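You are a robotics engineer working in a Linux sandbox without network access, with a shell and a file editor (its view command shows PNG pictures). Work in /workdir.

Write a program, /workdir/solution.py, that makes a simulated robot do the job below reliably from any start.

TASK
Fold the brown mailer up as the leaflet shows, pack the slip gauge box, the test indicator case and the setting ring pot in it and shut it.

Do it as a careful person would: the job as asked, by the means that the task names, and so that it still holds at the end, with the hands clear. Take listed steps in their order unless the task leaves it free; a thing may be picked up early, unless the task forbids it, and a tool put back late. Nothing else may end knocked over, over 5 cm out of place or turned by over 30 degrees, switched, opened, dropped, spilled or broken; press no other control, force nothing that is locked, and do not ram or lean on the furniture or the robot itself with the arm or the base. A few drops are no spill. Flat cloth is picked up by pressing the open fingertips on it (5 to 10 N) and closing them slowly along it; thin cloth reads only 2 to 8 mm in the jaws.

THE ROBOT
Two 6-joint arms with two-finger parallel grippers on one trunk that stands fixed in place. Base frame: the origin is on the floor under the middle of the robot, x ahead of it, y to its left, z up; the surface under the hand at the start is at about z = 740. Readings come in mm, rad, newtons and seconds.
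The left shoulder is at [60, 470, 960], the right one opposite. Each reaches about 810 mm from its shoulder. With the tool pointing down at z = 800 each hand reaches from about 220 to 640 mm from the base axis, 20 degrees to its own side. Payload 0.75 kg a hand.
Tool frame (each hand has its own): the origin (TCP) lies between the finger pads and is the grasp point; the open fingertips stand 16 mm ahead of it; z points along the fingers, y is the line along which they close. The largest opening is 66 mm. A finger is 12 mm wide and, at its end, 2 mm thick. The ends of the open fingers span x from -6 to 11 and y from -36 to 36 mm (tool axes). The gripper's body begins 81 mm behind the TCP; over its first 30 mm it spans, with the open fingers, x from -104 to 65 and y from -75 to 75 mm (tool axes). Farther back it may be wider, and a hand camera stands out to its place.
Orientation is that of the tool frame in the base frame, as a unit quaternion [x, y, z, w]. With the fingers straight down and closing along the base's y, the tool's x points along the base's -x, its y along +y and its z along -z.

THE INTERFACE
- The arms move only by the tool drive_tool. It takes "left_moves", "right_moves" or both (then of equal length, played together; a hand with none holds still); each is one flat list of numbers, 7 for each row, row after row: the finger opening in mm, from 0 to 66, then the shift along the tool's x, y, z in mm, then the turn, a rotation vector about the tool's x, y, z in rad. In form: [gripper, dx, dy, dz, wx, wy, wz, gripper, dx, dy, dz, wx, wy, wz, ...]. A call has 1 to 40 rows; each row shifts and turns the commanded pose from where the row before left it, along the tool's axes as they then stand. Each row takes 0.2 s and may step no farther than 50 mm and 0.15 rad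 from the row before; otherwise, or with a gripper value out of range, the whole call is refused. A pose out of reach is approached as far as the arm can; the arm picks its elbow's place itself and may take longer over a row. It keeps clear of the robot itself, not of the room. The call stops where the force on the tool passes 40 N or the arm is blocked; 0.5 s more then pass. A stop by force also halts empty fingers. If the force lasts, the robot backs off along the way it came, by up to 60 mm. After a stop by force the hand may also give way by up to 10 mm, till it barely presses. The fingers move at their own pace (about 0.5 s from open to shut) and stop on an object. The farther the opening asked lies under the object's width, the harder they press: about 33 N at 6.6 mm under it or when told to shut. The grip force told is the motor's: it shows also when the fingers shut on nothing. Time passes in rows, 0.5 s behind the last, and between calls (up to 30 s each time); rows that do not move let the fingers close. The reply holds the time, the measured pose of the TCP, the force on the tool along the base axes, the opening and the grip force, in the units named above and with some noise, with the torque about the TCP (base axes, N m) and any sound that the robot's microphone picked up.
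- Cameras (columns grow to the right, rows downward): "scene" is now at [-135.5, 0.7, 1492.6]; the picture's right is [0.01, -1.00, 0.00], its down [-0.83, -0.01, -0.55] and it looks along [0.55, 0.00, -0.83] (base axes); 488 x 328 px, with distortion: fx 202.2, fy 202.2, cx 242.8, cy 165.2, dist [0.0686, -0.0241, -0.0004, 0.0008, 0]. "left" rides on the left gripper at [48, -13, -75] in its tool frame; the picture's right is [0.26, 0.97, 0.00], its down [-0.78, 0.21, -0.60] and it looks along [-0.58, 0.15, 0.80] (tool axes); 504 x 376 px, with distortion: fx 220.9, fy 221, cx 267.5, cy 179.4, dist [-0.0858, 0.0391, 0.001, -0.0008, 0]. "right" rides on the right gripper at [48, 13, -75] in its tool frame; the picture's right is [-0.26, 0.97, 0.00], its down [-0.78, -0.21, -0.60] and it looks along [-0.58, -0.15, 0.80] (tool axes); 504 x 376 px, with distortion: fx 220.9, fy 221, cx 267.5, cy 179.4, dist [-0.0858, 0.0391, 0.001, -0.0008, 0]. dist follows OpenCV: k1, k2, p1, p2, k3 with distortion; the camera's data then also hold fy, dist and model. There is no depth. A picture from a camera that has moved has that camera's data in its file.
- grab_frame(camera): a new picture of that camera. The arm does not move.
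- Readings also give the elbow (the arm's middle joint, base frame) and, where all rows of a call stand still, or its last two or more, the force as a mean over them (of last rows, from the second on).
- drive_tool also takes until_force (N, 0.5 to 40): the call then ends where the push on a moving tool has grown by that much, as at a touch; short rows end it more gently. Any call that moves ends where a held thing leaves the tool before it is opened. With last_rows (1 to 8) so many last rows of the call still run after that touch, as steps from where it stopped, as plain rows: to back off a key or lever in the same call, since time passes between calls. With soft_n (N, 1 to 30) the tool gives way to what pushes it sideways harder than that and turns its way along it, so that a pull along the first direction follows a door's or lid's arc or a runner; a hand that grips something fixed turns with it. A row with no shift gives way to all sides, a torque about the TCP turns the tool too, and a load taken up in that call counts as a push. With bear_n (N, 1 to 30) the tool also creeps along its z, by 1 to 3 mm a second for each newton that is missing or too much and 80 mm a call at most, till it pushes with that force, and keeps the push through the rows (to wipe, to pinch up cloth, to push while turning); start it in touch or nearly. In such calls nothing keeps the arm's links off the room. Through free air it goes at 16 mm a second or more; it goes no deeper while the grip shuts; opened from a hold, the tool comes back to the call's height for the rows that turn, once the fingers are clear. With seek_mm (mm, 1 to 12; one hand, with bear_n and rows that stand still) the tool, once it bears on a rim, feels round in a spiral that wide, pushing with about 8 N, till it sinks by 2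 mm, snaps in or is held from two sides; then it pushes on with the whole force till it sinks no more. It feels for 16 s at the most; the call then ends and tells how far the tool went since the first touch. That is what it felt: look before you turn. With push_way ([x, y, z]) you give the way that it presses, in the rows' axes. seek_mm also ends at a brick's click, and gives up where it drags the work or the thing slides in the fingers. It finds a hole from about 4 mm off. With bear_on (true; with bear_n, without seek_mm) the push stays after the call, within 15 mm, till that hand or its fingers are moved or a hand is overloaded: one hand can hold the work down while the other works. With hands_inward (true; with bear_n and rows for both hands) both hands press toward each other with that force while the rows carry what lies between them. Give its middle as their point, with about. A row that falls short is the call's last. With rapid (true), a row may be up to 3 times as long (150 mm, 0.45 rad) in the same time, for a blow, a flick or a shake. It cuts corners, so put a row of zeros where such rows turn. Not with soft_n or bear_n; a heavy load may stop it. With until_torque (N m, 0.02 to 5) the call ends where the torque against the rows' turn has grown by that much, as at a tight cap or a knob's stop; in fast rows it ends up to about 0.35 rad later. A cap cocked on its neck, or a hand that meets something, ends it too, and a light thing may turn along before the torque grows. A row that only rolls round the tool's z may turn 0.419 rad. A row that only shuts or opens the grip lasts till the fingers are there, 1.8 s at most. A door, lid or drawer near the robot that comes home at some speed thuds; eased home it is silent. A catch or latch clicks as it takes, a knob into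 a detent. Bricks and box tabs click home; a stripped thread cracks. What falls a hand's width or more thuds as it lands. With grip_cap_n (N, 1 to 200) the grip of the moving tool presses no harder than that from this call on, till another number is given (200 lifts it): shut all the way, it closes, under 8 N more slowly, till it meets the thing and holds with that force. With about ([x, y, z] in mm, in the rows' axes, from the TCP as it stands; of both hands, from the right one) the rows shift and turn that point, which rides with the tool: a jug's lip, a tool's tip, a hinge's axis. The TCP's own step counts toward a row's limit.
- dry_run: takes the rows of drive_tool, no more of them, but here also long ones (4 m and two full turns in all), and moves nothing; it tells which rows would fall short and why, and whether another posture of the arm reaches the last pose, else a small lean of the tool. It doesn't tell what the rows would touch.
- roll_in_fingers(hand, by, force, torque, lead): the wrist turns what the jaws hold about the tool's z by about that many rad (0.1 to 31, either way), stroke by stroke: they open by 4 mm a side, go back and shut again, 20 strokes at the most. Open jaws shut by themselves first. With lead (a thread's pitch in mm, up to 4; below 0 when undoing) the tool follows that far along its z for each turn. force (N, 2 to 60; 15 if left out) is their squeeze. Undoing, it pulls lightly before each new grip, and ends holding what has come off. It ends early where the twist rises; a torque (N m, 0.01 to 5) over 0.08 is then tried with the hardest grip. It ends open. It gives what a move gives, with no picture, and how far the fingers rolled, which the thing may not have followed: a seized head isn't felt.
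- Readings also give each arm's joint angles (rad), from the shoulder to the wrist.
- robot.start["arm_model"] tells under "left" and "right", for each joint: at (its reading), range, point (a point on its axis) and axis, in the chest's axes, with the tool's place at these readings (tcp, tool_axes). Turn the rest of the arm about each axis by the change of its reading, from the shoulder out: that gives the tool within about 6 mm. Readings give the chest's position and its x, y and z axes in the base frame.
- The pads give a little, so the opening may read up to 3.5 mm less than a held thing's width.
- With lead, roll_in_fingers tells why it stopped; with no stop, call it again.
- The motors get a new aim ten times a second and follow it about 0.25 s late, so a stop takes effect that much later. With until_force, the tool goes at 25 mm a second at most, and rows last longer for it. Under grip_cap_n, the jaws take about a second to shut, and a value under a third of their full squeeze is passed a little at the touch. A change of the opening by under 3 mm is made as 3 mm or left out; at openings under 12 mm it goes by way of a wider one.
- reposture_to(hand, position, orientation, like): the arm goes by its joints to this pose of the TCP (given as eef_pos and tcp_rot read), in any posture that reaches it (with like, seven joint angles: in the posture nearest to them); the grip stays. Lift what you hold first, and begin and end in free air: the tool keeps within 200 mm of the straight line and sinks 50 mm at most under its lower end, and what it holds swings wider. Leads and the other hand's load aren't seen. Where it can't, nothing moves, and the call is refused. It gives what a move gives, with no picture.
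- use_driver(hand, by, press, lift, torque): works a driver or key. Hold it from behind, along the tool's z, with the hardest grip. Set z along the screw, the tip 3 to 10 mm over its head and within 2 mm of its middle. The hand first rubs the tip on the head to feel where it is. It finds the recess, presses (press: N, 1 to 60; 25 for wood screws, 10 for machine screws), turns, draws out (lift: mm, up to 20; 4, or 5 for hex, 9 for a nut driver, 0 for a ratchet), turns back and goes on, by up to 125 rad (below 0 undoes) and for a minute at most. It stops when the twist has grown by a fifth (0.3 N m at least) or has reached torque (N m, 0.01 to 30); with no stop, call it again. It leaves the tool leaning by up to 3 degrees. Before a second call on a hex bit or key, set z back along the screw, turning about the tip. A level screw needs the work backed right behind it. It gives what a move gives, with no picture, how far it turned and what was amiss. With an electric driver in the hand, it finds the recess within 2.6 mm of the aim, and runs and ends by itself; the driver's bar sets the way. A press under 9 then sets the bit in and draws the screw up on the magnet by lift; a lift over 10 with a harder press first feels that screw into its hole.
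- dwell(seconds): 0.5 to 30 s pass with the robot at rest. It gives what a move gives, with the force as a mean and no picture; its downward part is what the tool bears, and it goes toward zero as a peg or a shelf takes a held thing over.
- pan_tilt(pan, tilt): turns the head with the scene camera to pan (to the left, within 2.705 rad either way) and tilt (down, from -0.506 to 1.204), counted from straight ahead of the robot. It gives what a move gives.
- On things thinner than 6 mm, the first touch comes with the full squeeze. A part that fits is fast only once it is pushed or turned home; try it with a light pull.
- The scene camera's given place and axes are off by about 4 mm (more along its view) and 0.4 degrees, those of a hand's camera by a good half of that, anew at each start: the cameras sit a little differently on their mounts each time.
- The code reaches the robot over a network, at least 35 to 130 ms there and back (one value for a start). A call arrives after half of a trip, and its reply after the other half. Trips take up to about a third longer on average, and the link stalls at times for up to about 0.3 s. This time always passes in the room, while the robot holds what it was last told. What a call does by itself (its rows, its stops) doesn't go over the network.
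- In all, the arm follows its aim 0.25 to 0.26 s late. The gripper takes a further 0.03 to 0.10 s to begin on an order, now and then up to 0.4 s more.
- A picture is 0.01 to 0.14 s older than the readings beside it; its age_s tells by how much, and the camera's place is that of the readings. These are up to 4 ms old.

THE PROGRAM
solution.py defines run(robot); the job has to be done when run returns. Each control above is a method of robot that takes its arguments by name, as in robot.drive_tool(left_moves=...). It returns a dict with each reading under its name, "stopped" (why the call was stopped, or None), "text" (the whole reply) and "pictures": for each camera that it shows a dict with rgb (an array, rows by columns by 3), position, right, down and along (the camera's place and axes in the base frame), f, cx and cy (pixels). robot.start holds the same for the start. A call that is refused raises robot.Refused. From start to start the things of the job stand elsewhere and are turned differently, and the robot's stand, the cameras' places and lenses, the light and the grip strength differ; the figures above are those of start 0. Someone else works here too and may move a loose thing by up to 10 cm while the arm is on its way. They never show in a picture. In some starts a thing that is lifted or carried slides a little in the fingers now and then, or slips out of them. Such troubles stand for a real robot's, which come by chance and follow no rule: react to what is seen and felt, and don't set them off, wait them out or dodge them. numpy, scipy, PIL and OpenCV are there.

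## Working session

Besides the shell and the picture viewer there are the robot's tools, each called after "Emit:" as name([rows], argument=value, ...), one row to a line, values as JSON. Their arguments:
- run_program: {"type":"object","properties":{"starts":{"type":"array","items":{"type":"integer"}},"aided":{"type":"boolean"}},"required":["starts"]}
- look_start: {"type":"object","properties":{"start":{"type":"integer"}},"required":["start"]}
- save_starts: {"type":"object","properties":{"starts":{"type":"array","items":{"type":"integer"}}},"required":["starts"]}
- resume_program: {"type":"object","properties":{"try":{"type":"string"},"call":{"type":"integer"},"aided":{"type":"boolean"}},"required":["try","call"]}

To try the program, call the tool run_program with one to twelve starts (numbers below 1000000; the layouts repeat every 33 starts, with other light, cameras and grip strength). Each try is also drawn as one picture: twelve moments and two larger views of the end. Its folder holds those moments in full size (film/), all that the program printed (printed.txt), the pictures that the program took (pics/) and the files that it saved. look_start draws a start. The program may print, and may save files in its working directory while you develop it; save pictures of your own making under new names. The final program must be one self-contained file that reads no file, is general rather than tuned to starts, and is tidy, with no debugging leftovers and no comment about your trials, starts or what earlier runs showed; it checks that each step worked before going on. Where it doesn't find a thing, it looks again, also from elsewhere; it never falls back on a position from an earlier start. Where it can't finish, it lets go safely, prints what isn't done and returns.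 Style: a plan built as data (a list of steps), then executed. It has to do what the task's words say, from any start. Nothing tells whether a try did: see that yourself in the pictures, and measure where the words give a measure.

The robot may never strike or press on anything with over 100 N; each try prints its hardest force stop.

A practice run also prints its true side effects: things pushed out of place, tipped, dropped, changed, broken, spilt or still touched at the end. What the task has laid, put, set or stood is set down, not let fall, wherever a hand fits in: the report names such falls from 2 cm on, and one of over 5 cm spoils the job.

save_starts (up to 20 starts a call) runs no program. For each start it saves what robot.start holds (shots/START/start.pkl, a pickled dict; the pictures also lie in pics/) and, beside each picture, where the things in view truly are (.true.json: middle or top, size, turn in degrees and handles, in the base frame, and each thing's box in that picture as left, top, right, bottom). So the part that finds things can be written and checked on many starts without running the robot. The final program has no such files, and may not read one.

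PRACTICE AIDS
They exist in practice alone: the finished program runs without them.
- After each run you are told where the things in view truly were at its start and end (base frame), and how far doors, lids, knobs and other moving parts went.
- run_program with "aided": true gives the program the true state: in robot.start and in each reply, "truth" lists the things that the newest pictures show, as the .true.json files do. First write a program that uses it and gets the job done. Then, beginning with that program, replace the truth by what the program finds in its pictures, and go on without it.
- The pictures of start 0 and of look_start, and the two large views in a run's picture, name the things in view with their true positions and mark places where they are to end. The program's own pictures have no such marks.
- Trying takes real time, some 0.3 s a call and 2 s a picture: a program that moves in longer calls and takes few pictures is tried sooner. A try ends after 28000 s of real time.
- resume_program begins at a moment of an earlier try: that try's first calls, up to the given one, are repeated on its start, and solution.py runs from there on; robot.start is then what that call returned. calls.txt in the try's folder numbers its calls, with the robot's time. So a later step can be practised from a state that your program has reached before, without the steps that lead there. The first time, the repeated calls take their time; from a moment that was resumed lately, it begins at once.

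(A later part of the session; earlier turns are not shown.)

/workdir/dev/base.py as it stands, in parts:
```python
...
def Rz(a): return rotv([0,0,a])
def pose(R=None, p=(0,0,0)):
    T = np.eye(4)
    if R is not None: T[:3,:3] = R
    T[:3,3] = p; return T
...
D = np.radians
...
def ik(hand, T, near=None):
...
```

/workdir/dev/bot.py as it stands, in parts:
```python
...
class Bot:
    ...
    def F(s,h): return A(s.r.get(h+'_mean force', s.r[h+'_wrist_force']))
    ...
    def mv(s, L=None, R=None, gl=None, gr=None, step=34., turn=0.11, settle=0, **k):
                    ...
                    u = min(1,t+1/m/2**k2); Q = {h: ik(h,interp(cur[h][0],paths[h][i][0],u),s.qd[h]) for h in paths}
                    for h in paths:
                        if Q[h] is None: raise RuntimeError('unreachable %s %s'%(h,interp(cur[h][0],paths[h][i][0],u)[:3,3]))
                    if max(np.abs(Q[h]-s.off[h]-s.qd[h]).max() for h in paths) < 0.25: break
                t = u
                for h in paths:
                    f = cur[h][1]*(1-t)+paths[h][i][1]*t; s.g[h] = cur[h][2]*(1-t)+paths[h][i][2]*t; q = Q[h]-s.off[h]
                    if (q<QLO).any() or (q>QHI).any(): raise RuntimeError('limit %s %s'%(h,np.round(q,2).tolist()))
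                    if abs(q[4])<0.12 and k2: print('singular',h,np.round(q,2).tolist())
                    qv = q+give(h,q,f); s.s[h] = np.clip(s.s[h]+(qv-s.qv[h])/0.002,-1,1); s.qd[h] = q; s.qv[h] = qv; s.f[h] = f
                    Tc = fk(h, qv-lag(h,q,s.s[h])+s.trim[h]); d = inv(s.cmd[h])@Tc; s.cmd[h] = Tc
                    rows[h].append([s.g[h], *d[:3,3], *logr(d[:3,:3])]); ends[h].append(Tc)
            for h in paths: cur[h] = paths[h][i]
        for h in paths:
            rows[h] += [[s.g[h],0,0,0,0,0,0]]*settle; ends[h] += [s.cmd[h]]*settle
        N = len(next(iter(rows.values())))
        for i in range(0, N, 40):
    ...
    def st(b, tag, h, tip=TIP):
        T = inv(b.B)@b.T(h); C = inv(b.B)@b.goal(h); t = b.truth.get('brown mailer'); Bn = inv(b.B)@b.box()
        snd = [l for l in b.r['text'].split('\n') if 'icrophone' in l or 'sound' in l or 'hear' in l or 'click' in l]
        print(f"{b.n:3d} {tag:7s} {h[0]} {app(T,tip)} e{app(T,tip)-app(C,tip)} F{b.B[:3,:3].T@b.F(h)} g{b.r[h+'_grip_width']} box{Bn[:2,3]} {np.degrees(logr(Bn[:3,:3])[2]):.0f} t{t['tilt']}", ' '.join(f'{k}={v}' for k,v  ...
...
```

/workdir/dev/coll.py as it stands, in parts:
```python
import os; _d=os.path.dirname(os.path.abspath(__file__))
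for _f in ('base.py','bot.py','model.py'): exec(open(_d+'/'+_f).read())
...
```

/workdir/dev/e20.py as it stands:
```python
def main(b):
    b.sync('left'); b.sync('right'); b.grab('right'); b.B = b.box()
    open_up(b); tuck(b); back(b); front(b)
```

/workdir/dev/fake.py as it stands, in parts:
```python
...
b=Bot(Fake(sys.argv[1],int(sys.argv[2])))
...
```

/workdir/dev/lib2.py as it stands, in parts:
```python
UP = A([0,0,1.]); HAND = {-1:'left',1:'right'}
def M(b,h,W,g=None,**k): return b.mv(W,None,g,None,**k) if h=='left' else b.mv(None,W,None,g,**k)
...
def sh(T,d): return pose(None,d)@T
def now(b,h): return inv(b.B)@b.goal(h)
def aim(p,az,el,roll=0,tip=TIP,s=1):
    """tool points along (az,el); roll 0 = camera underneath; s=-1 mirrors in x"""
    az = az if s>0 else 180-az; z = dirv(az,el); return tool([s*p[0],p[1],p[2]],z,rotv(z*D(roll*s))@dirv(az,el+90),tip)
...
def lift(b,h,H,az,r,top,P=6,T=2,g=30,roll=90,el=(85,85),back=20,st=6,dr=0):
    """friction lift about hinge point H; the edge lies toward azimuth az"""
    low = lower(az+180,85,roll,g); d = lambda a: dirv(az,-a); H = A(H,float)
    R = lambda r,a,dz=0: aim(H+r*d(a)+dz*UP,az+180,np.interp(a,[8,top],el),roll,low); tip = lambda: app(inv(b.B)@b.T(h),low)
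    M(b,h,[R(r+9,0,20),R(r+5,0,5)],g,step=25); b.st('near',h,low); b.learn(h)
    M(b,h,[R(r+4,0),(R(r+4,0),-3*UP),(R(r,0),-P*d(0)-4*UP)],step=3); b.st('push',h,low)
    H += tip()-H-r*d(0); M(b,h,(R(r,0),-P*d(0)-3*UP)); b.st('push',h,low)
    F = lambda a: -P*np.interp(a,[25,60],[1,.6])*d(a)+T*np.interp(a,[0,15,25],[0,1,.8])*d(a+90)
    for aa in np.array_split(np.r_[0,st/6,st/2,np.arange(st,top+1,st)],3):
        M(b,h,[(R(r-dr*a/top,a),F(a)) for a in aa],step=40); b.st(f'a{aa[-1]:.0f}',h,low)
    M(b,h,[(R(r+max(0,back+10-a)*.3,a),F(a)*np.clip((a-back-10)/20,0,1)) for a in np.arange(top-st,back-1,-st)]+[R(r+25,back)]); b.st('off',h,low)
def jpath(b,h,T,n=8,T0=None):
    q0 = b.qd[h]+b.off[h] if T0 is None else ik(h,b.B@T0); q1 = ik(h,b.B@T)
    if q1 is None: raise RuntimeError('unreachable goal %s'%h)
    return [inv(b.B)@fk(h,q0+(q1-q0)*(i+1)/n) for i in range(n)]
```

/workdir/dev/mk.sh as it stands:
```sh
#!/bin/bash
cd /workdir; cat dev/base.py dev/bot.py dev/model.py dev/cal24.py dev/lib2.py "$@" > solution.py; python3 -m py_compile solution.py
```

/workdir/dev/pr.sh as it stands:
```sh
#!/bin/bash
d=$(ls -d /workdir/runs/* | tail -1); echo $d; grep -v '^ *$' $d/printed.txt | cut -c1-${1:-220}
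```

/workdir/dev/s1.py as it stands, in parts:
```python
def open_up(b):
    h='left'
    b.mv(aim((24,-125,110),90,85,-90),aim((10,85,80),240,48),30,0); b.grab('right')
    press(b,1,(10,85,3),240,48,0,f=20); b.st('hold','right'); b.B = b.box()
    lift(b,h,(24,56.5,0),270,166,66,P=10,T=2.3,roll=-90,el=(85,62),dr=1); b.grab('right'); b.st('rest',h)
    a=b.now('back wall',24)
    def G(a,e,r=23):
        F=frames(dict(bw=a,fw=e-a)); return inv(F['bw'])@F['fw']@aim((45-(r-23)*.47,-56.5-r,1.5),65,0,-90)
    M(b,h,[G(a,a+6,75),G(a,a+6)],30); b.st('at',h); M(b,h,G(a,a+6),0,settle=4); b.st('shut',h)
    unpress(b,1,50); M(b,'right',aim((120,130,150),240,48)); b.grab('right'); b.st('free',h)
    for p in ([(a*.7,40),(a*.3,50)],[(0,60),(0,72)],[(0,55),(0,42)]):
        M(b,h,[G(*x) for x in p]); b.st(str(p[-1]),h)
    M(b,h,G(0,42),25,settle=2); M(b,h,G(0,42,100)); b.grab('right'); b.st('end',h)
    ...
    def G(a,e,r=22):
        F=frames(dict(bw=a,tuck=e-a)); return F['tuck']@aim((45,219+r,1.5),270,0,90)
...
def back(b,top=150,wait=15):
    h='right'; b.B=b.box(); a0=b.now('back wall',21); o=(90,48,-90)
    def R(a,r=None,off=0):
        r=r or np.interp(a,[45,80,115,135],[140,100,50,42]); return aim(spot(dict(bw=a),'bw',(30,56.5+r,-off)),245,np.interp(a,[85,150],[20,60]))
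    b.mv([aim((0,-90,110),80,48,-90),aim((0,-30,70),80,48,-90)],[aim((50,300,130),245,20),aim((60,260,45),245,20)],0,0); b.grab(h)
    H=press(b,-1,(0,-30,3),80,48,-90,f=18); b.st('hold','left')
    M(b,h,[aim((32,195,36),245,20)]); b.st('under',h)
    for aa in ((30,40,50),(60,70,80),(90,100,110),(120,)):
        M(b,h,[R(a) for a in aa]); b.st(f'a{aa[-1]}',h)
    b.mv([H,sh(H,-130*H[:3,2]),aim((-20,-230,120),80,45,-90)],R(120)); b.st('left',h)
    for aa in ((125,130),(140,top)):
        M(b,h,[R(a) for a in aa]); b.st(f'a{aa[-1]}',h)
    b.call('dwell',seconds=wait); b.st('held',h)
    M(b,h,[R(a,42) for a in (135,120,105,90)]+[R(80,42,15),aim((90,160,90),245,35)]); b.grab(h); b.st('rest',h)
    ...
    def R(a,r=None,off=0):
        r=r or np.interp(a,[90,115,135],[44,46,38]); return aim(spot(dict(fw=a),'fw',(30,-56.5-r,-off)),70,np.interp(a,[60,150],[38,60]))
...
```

```bash
cd /workdir && sed -i "s/print('singular',h,/print('singular',s.n,h,/" dev/bot.py && dev/mk.sh dev/s1.py dev/e20.py; python3 dev/fake.py 027_start24 8; python3 - <<'E'
exec(open('/workdir/dev/coll.py').read().replace("os.path.abspath(__file__)","'/workdir/dev/x'"))
B=pose(Rz(D(-149)),[419,-46,740])
for p,az,el in (((0,-90,110),80,48),((0,-30,3),80,48),((-20,-230,120),80,45),((10,-150,60),70,40),((30,-92,6),70,40),((30,-20,20),70,60)):
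    print(p,np.round(ik('left',B@aim(p,az,el,-90)),2).tolist())
E
```

```text
ok 68 calls ['singular 38 left [1.0, 0.67, 1.66, -0.79, 0.11, -0.66]', 'singular 38 left [1.0, 0.7, 1.65, -0.97, 0.09, -0.49]', 'singular 38 left [1.0, 0.73, 1.65, -1.18, 0.08, -0.28]']
(0, -90, 110) [0.85, 0.42, 1.87, 1.03, 0.27, 0.3]
(0, -30, 3) [0.88, 0.81, 1.59, 1.41, 0.22, -0.08]
(-20, -230, 120) [0.68, 0.09, 2.42, 1.77, 0.37, -0.6]
(10, -150, 60) [0.75, 0.47, 2.16, 2.04, 0.53, -0.97]
(30, -92, 6) [0.84, 0.72, 1.92, 2.17, 0.49, -1.02]
(30, -20, 20) [0.93, 0.84, 1.34, 0.44, 0.53, 0.78]
```

```bash
cd /workdir && cat >> dev/lib2.py <<'E'
def hold(b,h,H,f=18,via=()):
    M(b,h,[*via,sh(H,8*UP)],0); M(b,h,[H,(H,-f*UP)],step=4); b.st('hold',h); return H
E
sed -i "s/H=press(b,-1,(0,-30,3),80,48,-90,f=18); b.st('hold','left')/H=hold(b,'left',aim((0,-30,3),75,48,-90))/; s/aim((0,-90,110),80,48,-90),aim((0,-30,70),80,48,-90)/aim((0,-90,110),75,48,-90),aim((0,-30,70),75,48,-90)/; s/aim((-20,-230,120),80,45,-90)/aim((-30,-230,120),70,45,-90)/" dev/s1.py; dev/mk.sh dev/s1.py dev/e20.py; python3 dev/fake.py 027_start24 8
```

```text
ok 68 calls []
```

Emit:
resume_program(try="027_start24", call=22, aided=true)

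```text
start 24: the program ran to its end; ended at 61 s after 16 calls; force stops 1, the hardest at 40 N; side effects: parcel back is still touched; picture: runs/035_start24/film.png
truly, at the start (base frame, mm): brown mailer middle [348.0, -96.0, 741.0], turned -87.0 degrees; slip gauge box middle [553.0, 241.0, 754.0], turned -89.0 degrees; brown mailer inside top [352.0, -96.0, 743.0], turned -87.0 degrees; test indicator case middle [473.0, 246.0, 754.0], turned -98.0 degrees; setting ring pot middle [395.0, 250.0, 754.0], turned -93.0 degrees; outgoing tray middle [473.0, 246.0, 747.0], turned -93.0 degrees; red banana plug middle [552.0, 345.0, 746.0], turned -90.0 degrees; red banana plug middle [552.0, 385.0, 746.0], turned -90.0 degrees; yellow banana plug middle [552.0, 430.0, 746.0], turned -90.0 degrees; brown mailer front wall middle [265.0, -99.0, 741.0], turned to 0.0 degrees (shut 90.0, open 0.0); brown mailer left front ear middle [261.0, 20.0, 741.0], turned to -0.0 degrees (shut 90.0, open 0.0); brown mailer left outer wall middle [342.0, 29.0, 741.0], turned to -0.0 degrees (shut 90.0, open 0.0); brown mailer left inner wall middle [340.0, 88.0, 741.0], turned to 0.0 degrees (shut 90.0, open 0.0); brown mailer left wall top middle [341.0, 59.0, 741.0], turned to 0.0 degrees (shut 90.0, open 0.0); brown mailer right front ear middle [272.0, -219.0, 741.0], turned to -0.0 degrees (shut 90.0, open 0.0); brown mailer back wall middle [431.0, -92.0, 741.0], turned to -0.0 degrees (shut 90.0, open 0.0)
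truly, at the end (base frame, mm): brown mailer middle [421.0, -45.0, 751.0], turned -148.0 degrees; slip gauge box middle [556.0, 242.0, 754.0], turned -89.0 degrees; brown mailer inside top [423.0, -49.0, 752.0], turned -148.0 degrees; test indicator case middle [476.0, 246.0, 754.0], turned -98.0 degrees; brown mailer back wall middle [464.0, -115.0, 741.0], turned to 9.6 degrees (shut 90.0, open 0.0); brown mailer front wall middle [378.0, 24.0, 765.0], turned to 0.4 degrees (shut 90.0, open 0.0); brown mailer lid middle [506.0, -185.0, 742.0], turned to 0.4 degrees (shut 90.0, open 0.0); brown mailer right back ear middle [361.0, -177.0, 742.0], turned to 0.2 degrees (shut 90.0, open 0.0); brown mailer right lid wing middle [417.0, -241.0, 742.0], turned to 0.1 degrees (shut 90.0, open 0.0); brown mailer right front ear middle [277.0, -39.0, 765.0], turned to 0.1 degrees (shut 90.0, open 0.0); brown mailer left back ear middle [565.0, -52.0, 742.0], turned to 0.0 degrees (shut 90.0, open 0.0); brown mailer left lid wing middle [598.0, -130.0, 742.0], turned to 0.1 degrees (shut 90.0, open 0.0); brown mailer left front ear middle [480.0, 86.0, 765.0], turned to 0.0 degrees (shut 90.0, open 0.0); brown mailer right outer wall middle [314.0, -111.0, 752.0], turned to 2.0 degrees (shut 90.0, open 0.0); brown mailer tuck flap middle [547.0, -251.0, 742.0], turned to -0.0 degrees (shut 90.0, open 0.0); brown mailer left outer wall middle [527.0, 20.0, 752.0], turned to 1.9 degrees (shut 90.0, open 0.0)
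truly, parts that move: brown mailer front wall turns from 90 (shut) to 0 (open) degrees: 0 at the start, 0 to 7.9 on the way, 0.4 at the end; brown mailer left front ear turns from 90 (shut) to 0 (open) degrees: -0 at the start, -0 to -0 on the way, 0 at the end; brown mailer left outer wall turns from 90 (shut) to 0 (open) degrees: -0 at the start, -0 to 2 on the way, 1.9 at the end; brown mailer left inner wall turns from 90 (shut) to 0 (open) degrees: 0 at the start, 0 to 0 on the way, 0 at the end; brown mailer left wall top turns from 90 (shut) to 0 (open) degrees: 0 at the start, 0 to 0 on the way, 0 at the end; brown mailer right front ear turns from 90 (shut) to 0 (open) degrees: -0 at the start, -0 to 0.1 on the way, 0.1 at the end; brown mailer back wall turns from 90 (shut) to 0 (open) degrees: -0 at the start, -0 to 38.6 on the way, 9.6 at the end; brown mailer tuck flap turns from 90 (shut) to 0 (open) degrees: 0 at the start, 0 to 0 on the way, -0 at the end
```

```bash
cd /workdir && dev/pr.sh | tail -n +9
```

```text
 14 off     l [  23.9 -118.9   64.9] e[-0.1  2.  -0.1] F[-0.5  5.1 -0.2] g30.0 box[-0.3  1.4] 1 t10 fw=0.4 bw=10 row=2.1 lt=0.4 
 15 rest    l [  24.  -104.1   67.4] e[-0.   2.  -0.1] F[-0.5  5.1 -0.2] g30.0 box[-0.3  1.4] 1 t10 fw=0.4 bw=10 row=2.1 lt=0.4 
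ERR RuntimeError('stopped in row 21 (left hand): the force on the tool passed its limit at 40 N (the readings are from after the stop); the commanded pose is now the measured one')
```

```bash
cd /workdir && dev/pr.sh | head -9; ls runs/035_start24/film
```

```text
/workdir/runs/035_start24
  7 hold    r [ 7.1 84.3  6.5] e[-2.9 -0.7  3.5] F[-2.8  0.2 23.4] g0.0 box[-1.4 -0.3] 0 t0  
  8 near    l [  23.8 -114.2    5.1] e[-0.2  0.3  0.1] F[ 1.  -3.5  1.1] g30.0 box[0. 0.] 0 t0  
  9 push    l [  24.  -107.4   -0.4] e[ 0.   2.1 -0.4] F[  0.1 -12.    3.1] g31.6 box[0. 0.] 0 t0  
 10 push    l [  24.1 -107.2   -0.4] e[ 0.1  0.2 -0. ] F[  0.5 -14.4   3. ] g32.0 box[0. 0.] 0 t0  
 11 a12     l [  24.1 -102.9   32.2] e[ 0.1  0.7 -2. ] F[ 0.1 -5.9 -0.8] g32.4 box[-0.3  1.4] 1 t10 fw=3.8 bw=10 row=1.3 
 12 a42     l [ 23.6 -65.3 110. ] e[-0.4 -1.  -0.3] F[-0.7 -7.6  2.9] g31.6 box[ 0.2 13.9] 1 t39 fw=8 bw=39 row=2.5 lt=0.4 
 13 a66     l [ 24.9 -11.  142.3] e[ 0.9 -2.4 -8.1] F[ 0.1 -4.5  0.4] g30.0 box[-0.3  1.4] 1 t10 fw=0.4 bw=10 row=2.1 low=2.0 lt=0.4 
 14 off     l [  23.9 -118.9   64.9] e[-0.1  2.  -0.1] F[-0.5  5.1 -0.2] g30.0 box[-0.3  1.4] 1 t10 fw=0.4 bw=10 row=2.1 lt=0.4 
00_32s.png
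01_32s.png
02_41s.png
03_41s.png
04_46s.png
05_46s.png
06_52s.png
07_52s.png
08_60s.png
09_60s.png
10_61s.png
11_61s.png
```

View /workdir/runs/035_start24/film.png

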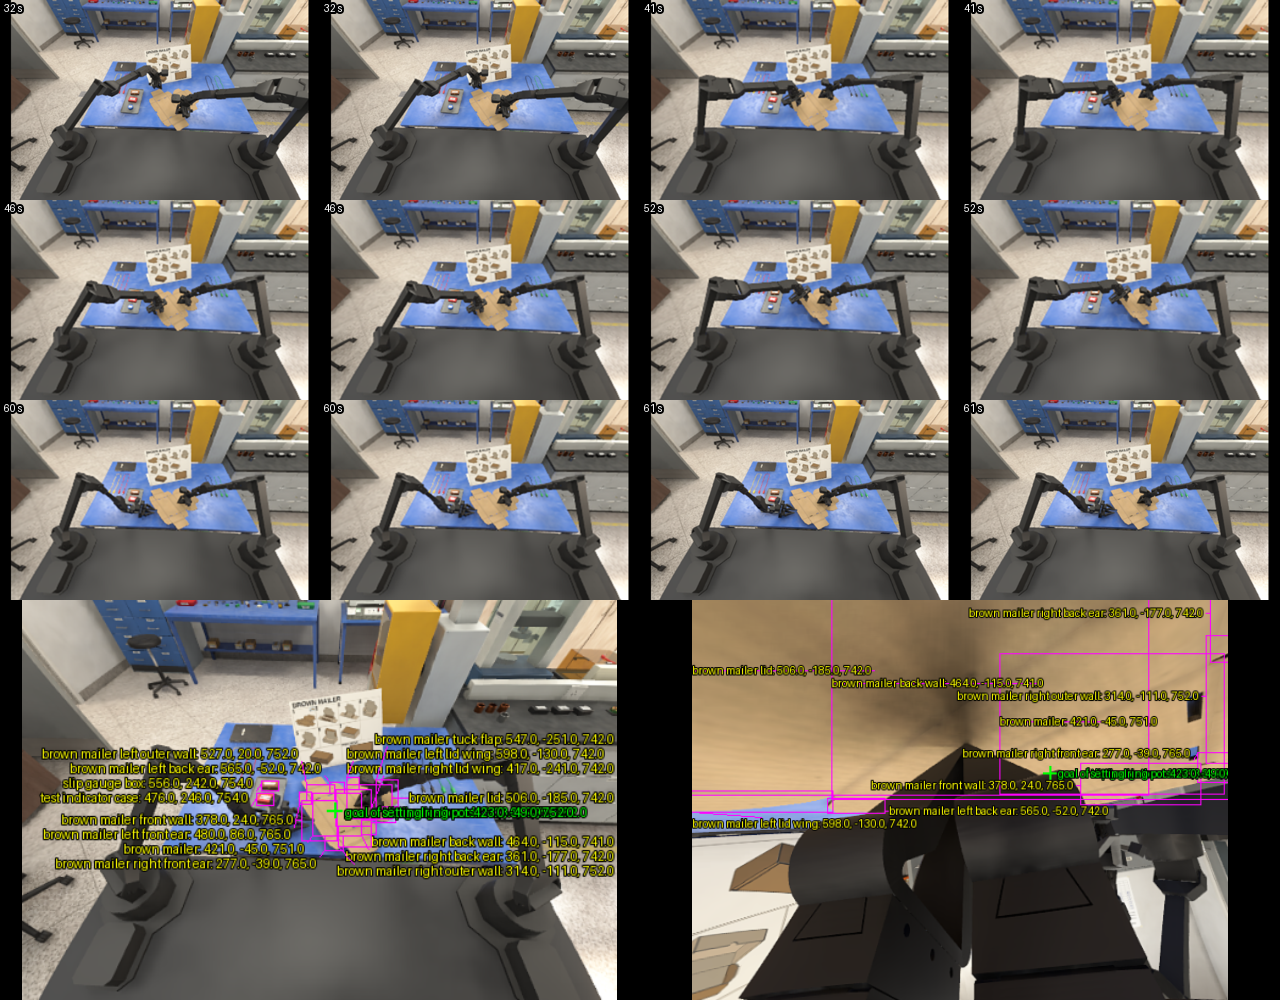

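```bash
cd /workdir && python3 - <<'E'
s=open('dev/lib2.py').read()
old=s[s.index("    for aa in np.array_split(np.r_[0,st/6"):s.index("def jpath")]
new='''    M(b,h,[(R(r-dr*a/top,a),F(a)) for a in np.r_[0,st/3,np.arange(st,top+1,st)]],step=40); b.st('top',h,low)
    M(b,h,[(R(r+max(0,back+10-a)*.3,a),F(a)*np.clip((a-back-10)/20,0,1)) for a in np.arange(top-st,back-1,-st)]+[R(r+25,back)]); b.st('off',h,low)
'''
s=s.replace(old,new).replace("H += tip()-H-r*d(0); M(b,h,(R(r,0),-P*d(0)-3*UP)); b.st('push',h,low)","H += tip()-H-r*d(0)")
open('dev/lib2.py','w').write(s)
s=open('dev/s1.py').read().replace("el=(85,62),dr=1)","el=(85,66),dr=1,st=6.5)").replace("[G(a,a+6,75),G(a,a+6)],30); b.st('at',h); M(b,h,G(a,a+6),0,settle=4)","[G(a,e,75),G(a,e)],34); b.st('at',h); M(b,h,G(a,e),0,settle=4)").replace("a=b.now('back wall',24)","a=b.now('back wall',24); e=max(a+8,32)")
open('dev/s1.py','w').write(s)
E
dev/mk.sh dev/s1.py dev/e20.py; python3 dev/fake.py 027_start24 8
```

```text
ok 65 calls []
```

Emit:
resume_program(try="027_start24", call=22, aided=true)

```text
start 24: the program ran to its end; ended at 137 s after 50 calls; force stops 0; side effects: none; picture: runs/036_start24/film.png
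truly, at the start (base frame, mm): brown mailer middle [348.0, -96.0, 741.0], turned -87.0 degrees; slip gauge box middle [553.0, 241.0, 754.0], turned -89.0 degrees; brown mailer inside top [352.0, -96.0, 743.0], turned -87.0 degrees; test indicator case middle [473.0, 246.0, 754.0], turned -98.0 degrees; setting ring pot middle [395.0, 250.0, 754.0], turned -93.0 degrees; outgoing tray middle [473.0, 246.0, 747.0], turned -93.0 degrees; red banana plug middle [552.0, 345.0, 746.0], turned -90.0 degrees; red banana plug middle [552.0, 385.0, 746.0], turned -90.0 degrees; yellow banana plug middle [552.0, 430.0, 746.0], turned -90.0 degrees; brown mailer front wall middle [265.0, -99.0, 741.0], turned to 0.0 degrees (shut 90.0, open 0.0); brown mailer left front ear middle [261.0, 20.0, 741.0], turned to -0.0 degrees (shut 90.0, open 0.0); brown mailer left outer wall middle [342.0, 29.0, 741.0], turned to -0.0 degrees (shut 90.0, open 0.0); brown mailer left inner wall middle [340.0, 88.0, 741.0], turned to 0.0 degrees (shut 90.0, open 0.0); brown mailer left wall top middle [341.0, 59.0, 741.0], turned to 0.0 degrees (shut 90.0, open 0.0); brown mailer right front ear middle [272.0, -219.0, 741.0], turned to -0.0 degrees (shut 90.0, open 0.0); brown mailer back wall middle [431.0, -92.0, 741.0], turned to -0.0 degrees (shut 90.0, open 0.0)
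truly, at the end (base frame, mm): brown mailer middle [390.0, 79.0, 743.0], turned -173.0 degrees; slip gauge box middle [553.0, 241.0, 754.0], turned -89.0 degrees; brown mailer inside top [391.0, 75.0, 744.0], turned -173.0 degrees; test indicator case middle [473.0, 246.0, 754.0], turned -98.0 degrees; setting ring pot middle [395.0, 250.0, 754.0], turned -93.0 degrees; brown mailer front wall middle [380.0, 157.0, 757.0], turned to 28.7 degrees (shut 90.0, open 0.0); outgoing tray middle [473.0, 246.0, 747.0], turned -93.0 degrees; brown mailer right front ear middle [262.0, 141.0, 756.0], turned to 0.0 degrees (shut 90.0, open 0.0); brown mailer left front ear middle [499.0, 171.0, 757.0], turned to 0.8 degrees (shut 90.0, open 0.0); brown mailer right outer wall middle [266.0, 63.0, 743.0], turned to 0.0 degrees (shut 90.0, open 0.0); brown mailer right inner wall middle [208.0, 55.0, 743.0], turned to -0.0 degrees (shut 90.0, open 0.0); brown mailer left outer wall middle [514.0, 95.0, 743.0], turned to 0.0 degrees (shut 90.0, open 0.0); brown mailer right wall top middle [237.0, 59.0, 743.0], turned to 0.2 degrees (shut 90.0, open 0.0); brown mailer left wall top middle [544.0, 98.0, 743.0], turned to 0.1 degrees (shut 90.0, open 0.0); brown mailer back wall middle [400.0, 5.0, 761.0], turned to 48.0 degrees (shut 90.0, open 0.0); brown mailer left inner wall middle [573.0, 102.0, 743.0], turned to -0.0 degrees (shut 90.0, open 0.0)
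truly, parts that move: brown mailer front wall turns from 90 (shut) to 0 (open) degrees: 0 at the start, 0 to 64.6 on the way, 28.7 at the end; brown mailer left front ear turns from 90 (shut) to 0 (open) degrees: -0 at the start, -0 to 0.8 on the way, 0.8 at the end; brown mailer left outer wall turns from 90 (shut) to 0 (open) degrees: -0 at the start, -0 to 1.5 on the way, 0 at the end; brown mailer left inner wall turns from 90 (shut) to 0 (open) degrees: 0 at the start, 0 to 0 on the way, -0 at the end; brown mailer left wall top turns from 90 (shut) to 0 (open) degrees: 0 at the start, 0 to 0.2 on the way, 0.1 at the end; brown mailer right front ear turns from 90 (shut) to 0 (open) degrees: -0 at the start, -0 to 0.1 on the way, 0 at the end; brown mailer back wall turns from 90 (shut) to 0 (open) degrees: -0 at the start, -0 to 108.5 on the way, 48 at the end; brown mailer tuck flap turns from 90 (shut) to 0 (open) degrees: 0 at the start, 0 to 101.9 on the way, 50.5 at the end
```

```bash
cd /workdir && dev/pr.sh | tail -n +4 | sed 's/ row=[0-9.]*//; s/ low=[0-9.]*//'
```

```text
  9 push    l [  24.1 -107.6   -0.1] e[ 0.1  1.9 -0.1] F[  0.7 -13.4   4.4] g32.0 box[0. 0.] 0 t0  
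 10 top     l [ 22.7 -12.4 150.6] e[-1.3 -1.   1.1] F[  0.7 -10.1   7.9] g30.4 box[ 0.2 31.4] 0 t62 fw=8 bw=62 lt=0.3 
 11 off     l [  23.8 -119.4   65.2] e[-0.3  1.7 -0.1] F[ 0.7  4.9 -0.5] g30.0 box[0.3 4.5] 0 t22 fw=1.0 bw=22 lt=0.4 
 12 rest    l [  23.9 -104.5   67.5] e[-0.1  1.8 -0.1] F[ 0.7  4.9 -0.5] g30.0 box[0.3 4.5] 0 t22 fw=1.0 bw=22 lt=0.4 
 13 at      l [ 47.7 -67.3  57.8] e[2.7 0.7 2.3] F[ 0.2 -2.6  1.5] g33.9 box[0.3 4.5] 0 t22 fw=1.0 bw=22 lt=0.4 
 14 shut    l [ 46.9 -65.5  58.1] e[1.9 2.5 2.6] F[ 0.3 -5.1  3.7] g2.0 box[0.  5.8] 0 t24 fw=6 bw=24 lt=0.4 
 17 free    l [ 47.2 -64.8  58.2] e[2.2 3.2 2.7] F[-0.1 -1.8  2. ] g2.0 box[0.5 6.7] 0 t24 fw=6 bw=23 lt=0.4 
 18 (6.51, 50) l [ 46.7 -67.3  36.2] e[1.7 3.3 4.3] F[ 1.5 -4.2  2.6] g2.7 box[-0.5  5. ] 0 t10 fw=34 bw=23 lt=0.4 
 19 (0, 72) l [ 46.9 -61.   26.4] e[1.9 2.6 3. ] F[ 0.8 -3.3  2.8] g2.7 box[0.3 4.5] 1 t2 fw=65 bw=23 lt=0.3 
 20 (0, 42) l [ 46.4 -71.6  19.8] e[1.4 2.  2.9] F[0.4 1.  1. ] g2.0 box[0.2 2.2] 0 t2 fw=39 bw=23 
 23 end     l [   9.1 -127.2   70.5] e[0.2 3.6 2.1] F[-1.   3.4 -2.3] g25.0 box[-0.3  1.4] 0 t0 fw=30 bw=23 
 26 at      r [ 44.3 224.4  76.7] e[-0.7 -0.6  0.2] F[-5.2  2.9 -2.5] g30.0 box[0. 0.] 0 t0 fw=30 bw=23 
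 27 shut    r [ 43.9 224.3  77.8] e[-1.1 -0.6  1.2] F[-4.9  2.7 -0.5] g2.0 box[0. 0.] 0 t0 fw=30 tf=3.7 bw=24 lt=0.4 
 28 (0, 105) r [ 43.7 212.   23.5] e[-1.3 -1.3  0.7] F[ 1.6 -0.8  1.6] g2.3 box[-2.9  2.9] 0 t24 fw=30 tf=102 bw=24 lt=0.6 
 29 (0, 50) r [ 45.5 235.1  18.8] e[0.5 2.  0.4] F[ 3.1 -1.9  1.5] g2.0 box[0.5 6.7] 0 t24 fw=30 tf=50 bw=24 lt=0.4 
 33 end     r [ 45.1 232.9 151.1] e[ 0.1  1.3 -0.9] F[ 0.   0.4 -1.3] g25.0 box[-0.9  0.5] 0 t0 fw=30 tf=50 bw=24 lt=0.3 
 37 hold    l [  1.9 -29.    2.4] e[ 1.9  1.  -0.6] F[ 0.1 -1.2 18.9] g0.0 box[0. 0.] 0 t0 fw=30 tf=50 bw=24 lt=0.3 
 38 under   r [ 30.4 194.6  37.3] e[-1.6 -0.4  1.3] F[-0.5  0.3  1.4] g0.0 box[0. 0.] 0 t0 fw=30 tf=50 bw=24 lt=0.3 
 39 a50     r [ 28.6 146.9 103.1] e[-1.4  2.9 -0.3] F[-2.9  2.2 -2.9] g0.0 box[0. 0.] 0 t0 fw=30 tf=50 bw=48 lt=4.6 
 40 a80     r [27.9 82.2 99.4] e[-2.1  6.9 -0.4] F[1.3 1.6 1.6] g0.0 box[0. 0.] 0 t0 fw=30 tf=50 bw=74 lt=7 
 41 a110    r [25.9 49.5 56.1] e[-4.1 11.2  0.4] F[ 0.1  2.6 -0.7] g0.0 box[0. 0.] 0 t0 fw=30 tf=50 bw=100 lt=3.1 
 42 a120    r [24.8 44.7 47.7] e[-5.2 10.9  3.9] F[1.5 2.7 0. ] g0.0 box[0. 0.] 0 t0 fw=30 tf=50 bw=108 lt=1.5 
 43 left    r [26.3 35.1 48.5] e[-3.7  1.3  4.7] F[-0.8 -0.5 -2. ] g0.0 box[-10.5 -71.9] -18 t0 fw=29 tf=50 bw=54 
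 44 a130    r [28.4 30.1 39.1] e[-1.6  0.7  2.9] F[ 0.1  0.6 -1.2] g0.0 box[-12.4 -78.9] -19 t0 fw=29 tf=50 bw=54 
 45 a150    r [27.  24.9 25.4] e[-3.   4.   1.6] F[3.9 1.1 1.1] g0.0 box[ -31.5 -116.4] -22 t1 fw=29 tf=60 bw=50 lt=1.2 lfe=0.6 
 46 held    r [26.6 22.2 23.7] e[-3.4  1.3 -0.1] F[1.9 0.7 2. ] g0.0 box[ -35.9 -121.9] -23 t1 fw=29 tf=58 bw=49 lt=1.2 
 48 rest    r [ 88.  161.3  90.2] e[-2.   1.3  0.2] F[-2.3  0.7 -2.9] g0.0 box[ -36.4 -122.8] -24 t1 fw=29 tf=50 bw=48 lt=0.8 lfe=0.8 
ERR RuntimeError("right hand out of reach, approached as far as the arm can: row 37 (row 37: the arm would meet the robot's body; short by 4.0 mm and 0.052 rad)")
```

```bash
cd /workdir && ls && ls dev && cat dev/base.py
```

```text
__pycache__
dev
pics
runs
shots
solution.py
start0
base.py
bot.py
cal24.py
coll.py
e1.py
e10.py
e11.py
e12.py
e13.py
e14.py
e15.py
e16.py
e17.py
e18.py
e19.py
e2.py
e20.py
e3.py
e4.py
e5.py
e6.py
e7.py
e8.py
e9.py
fake.py
flat.py
lib1.py
lib2.py
mk.sh
model.py
mont.py
pr.sh
s1.py
tr.py
txt.py
import numpy as np, cv2, pickle, time
from scipy.spatial.transform import Rotation as Rot
np.set_printoptions(precision=1, suppress=True, linewidth=170)
A = np.array
def unit(v):
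    v = A(v, float); return v/np.linalg.norm(v)
def rotv(v): return Rot.from_rotvec(v).as_matrix()
def logr(R): return Rot.from_matrix(R).as_rotvec()
def Rx(a): return rotv([a,0,0])
def Ry(a): return rotv([0,a,0])
def Rz(a): return rotv([0,0,a])
def pose(R=None, p=(0,0,0)):
    T = np.eye(4)
    if R is not None: T[:3,:3] = R
    T[:3,3] = p; return T
def inv(T): return pose(T[:3,:3].T, -T[:3,:3].T@T[:3,3])
def app(T, P): return A(P,float)@T[:3,:3].T + T[:3,3]
def frame(z, y):
    z = unit(z); y = A(y,float); y = unit(y - z*(y@z)); return np.column_stack([np.cross(y,z), y, z])
D = np.radians
SIDE = {'left': 1, 'right': -1}
QLO = A([-3.05,-1.815,0.035,-3.05,-1.83,-3.05]); QHI = A([3.05,1.22,3.106,3.05,2.199,3.05])
def chain(hand, q):
    s = SIDE[hand]
    T1 = pose(Rz(-s*q[0]), (60, 470*s, 960))
    T2 = T1@pose(Ry(q[1]))
    T3 = T2@pose(Ry(q[2]), (59.55, 0, 300))
    T4 = T3@pose(Rz(-s*q[3]), (0,0,200))
    T5 = T4@pose(Ry(q[4]), (0,0,100))
    T6 = T5@pose(Rz(-s*q[5]), (0,0,199.7))
    return [T1,T2,T3,T4,T5,T6]
def fk(hand, q): return chain(hand,q)[-1]
def ik(hand, T, near=None):
    s = SIDE[hand]
    w = T[:3,3] - 199.7*T[:3,2] - A([60,470*s,960])
    yaw = np.arctan2(w[1], w[0]); r = np.hypot(w[0], w[1]); d = np.hypot(r, w[2])
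    a, b = np.hypot(59.55,300), 300.
    c = (d*d-a*a-b*b)/(2*a*b)
    if abs(c) > 1: return None
    e = np.arccos(c); off = np.arctan2(59.55,300)
    q2 = np.arctan2(r, w[2]) - np.arctan2(b*np.sin(e), a+b*np.cos(e)) - off
    q3 = e + off
    M = (Rz(yaw)@Ry(q2+q3)).T@T[:3,:3]
    out = []
    for sg in (1,-1):
        q5 = sg*np.arccos(np.clip(M[2,2],-1,1))
        q4 = np.arctan2(sg*M[1,2], sg*M[0,2]); q6 = np.arctan2(sg*M[2,1], -sg*M[2,0])
        out.append(A([-s*yaw, q2, q3, -s*q4, q5, -s*q6]))
    if near is None: return out[0]
    return min(out, key=lambda q: np.abs(q-near).sum())
def qof(r, hand): return np.delete(A(r[hand+'_joint angles'],float), 2)
def Tof(r, hand): return pose(Rot.from_quat(r[hand+'_tcp_rot']).as_matrix(), r[hand+'_eef_pos'])
def interp(T0, T1, t):
    return pose(T0[:3,:3]@rotv(t*logr(T0[:3,:3].T@T1[:3,:3])), T0[:3,3]+(T1[:3,3]-T0[:3,3])*t)
def look_at(hand, eye, target, up):
    """tool pose that puts the hand camera at eye looking at target; up = direction for the picture's 'down'"""
    s = SIDE[hand]
    C = pose(np.column_stack([[0.26*s,0.97,0],[-0.78,0.21*s,-0.6],[-0.58,0.15*s,0.8]]), (48,-13*s,-75))
    u,_,vt = np.linalg.svd(C[:3,:3]); C[:3,:3] = u@vt
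    return pose(frame(A(target,float)-eye, up), eye)@inv(C)
def camT(p):
    u,_,vt = np.linalg.svd(np.column_stack([p['right'],p['down'],p['along']])); return pose(u@vt, p['position'])
def project(p, Pc):
    z = np.maximum(Pc[...,2], 1e-3); x = Pc[...,0]/z; y = Pc[...,1]/z; k1,k2,p1,p2,k3 = p['dist']
    r2 = np.minimum(x*x+y*y, 4); g = 1+r2*(k1+r2*(k2+r2*k3))
    return np.stack([p['f']*(x*g+2*p1*x*y+p2*(r2+2*x*x))+p['cx'], p['fy']*(y*g+p1*(r2+2*y*y)+2*p2*x*y)+p['cy']], -1)
```

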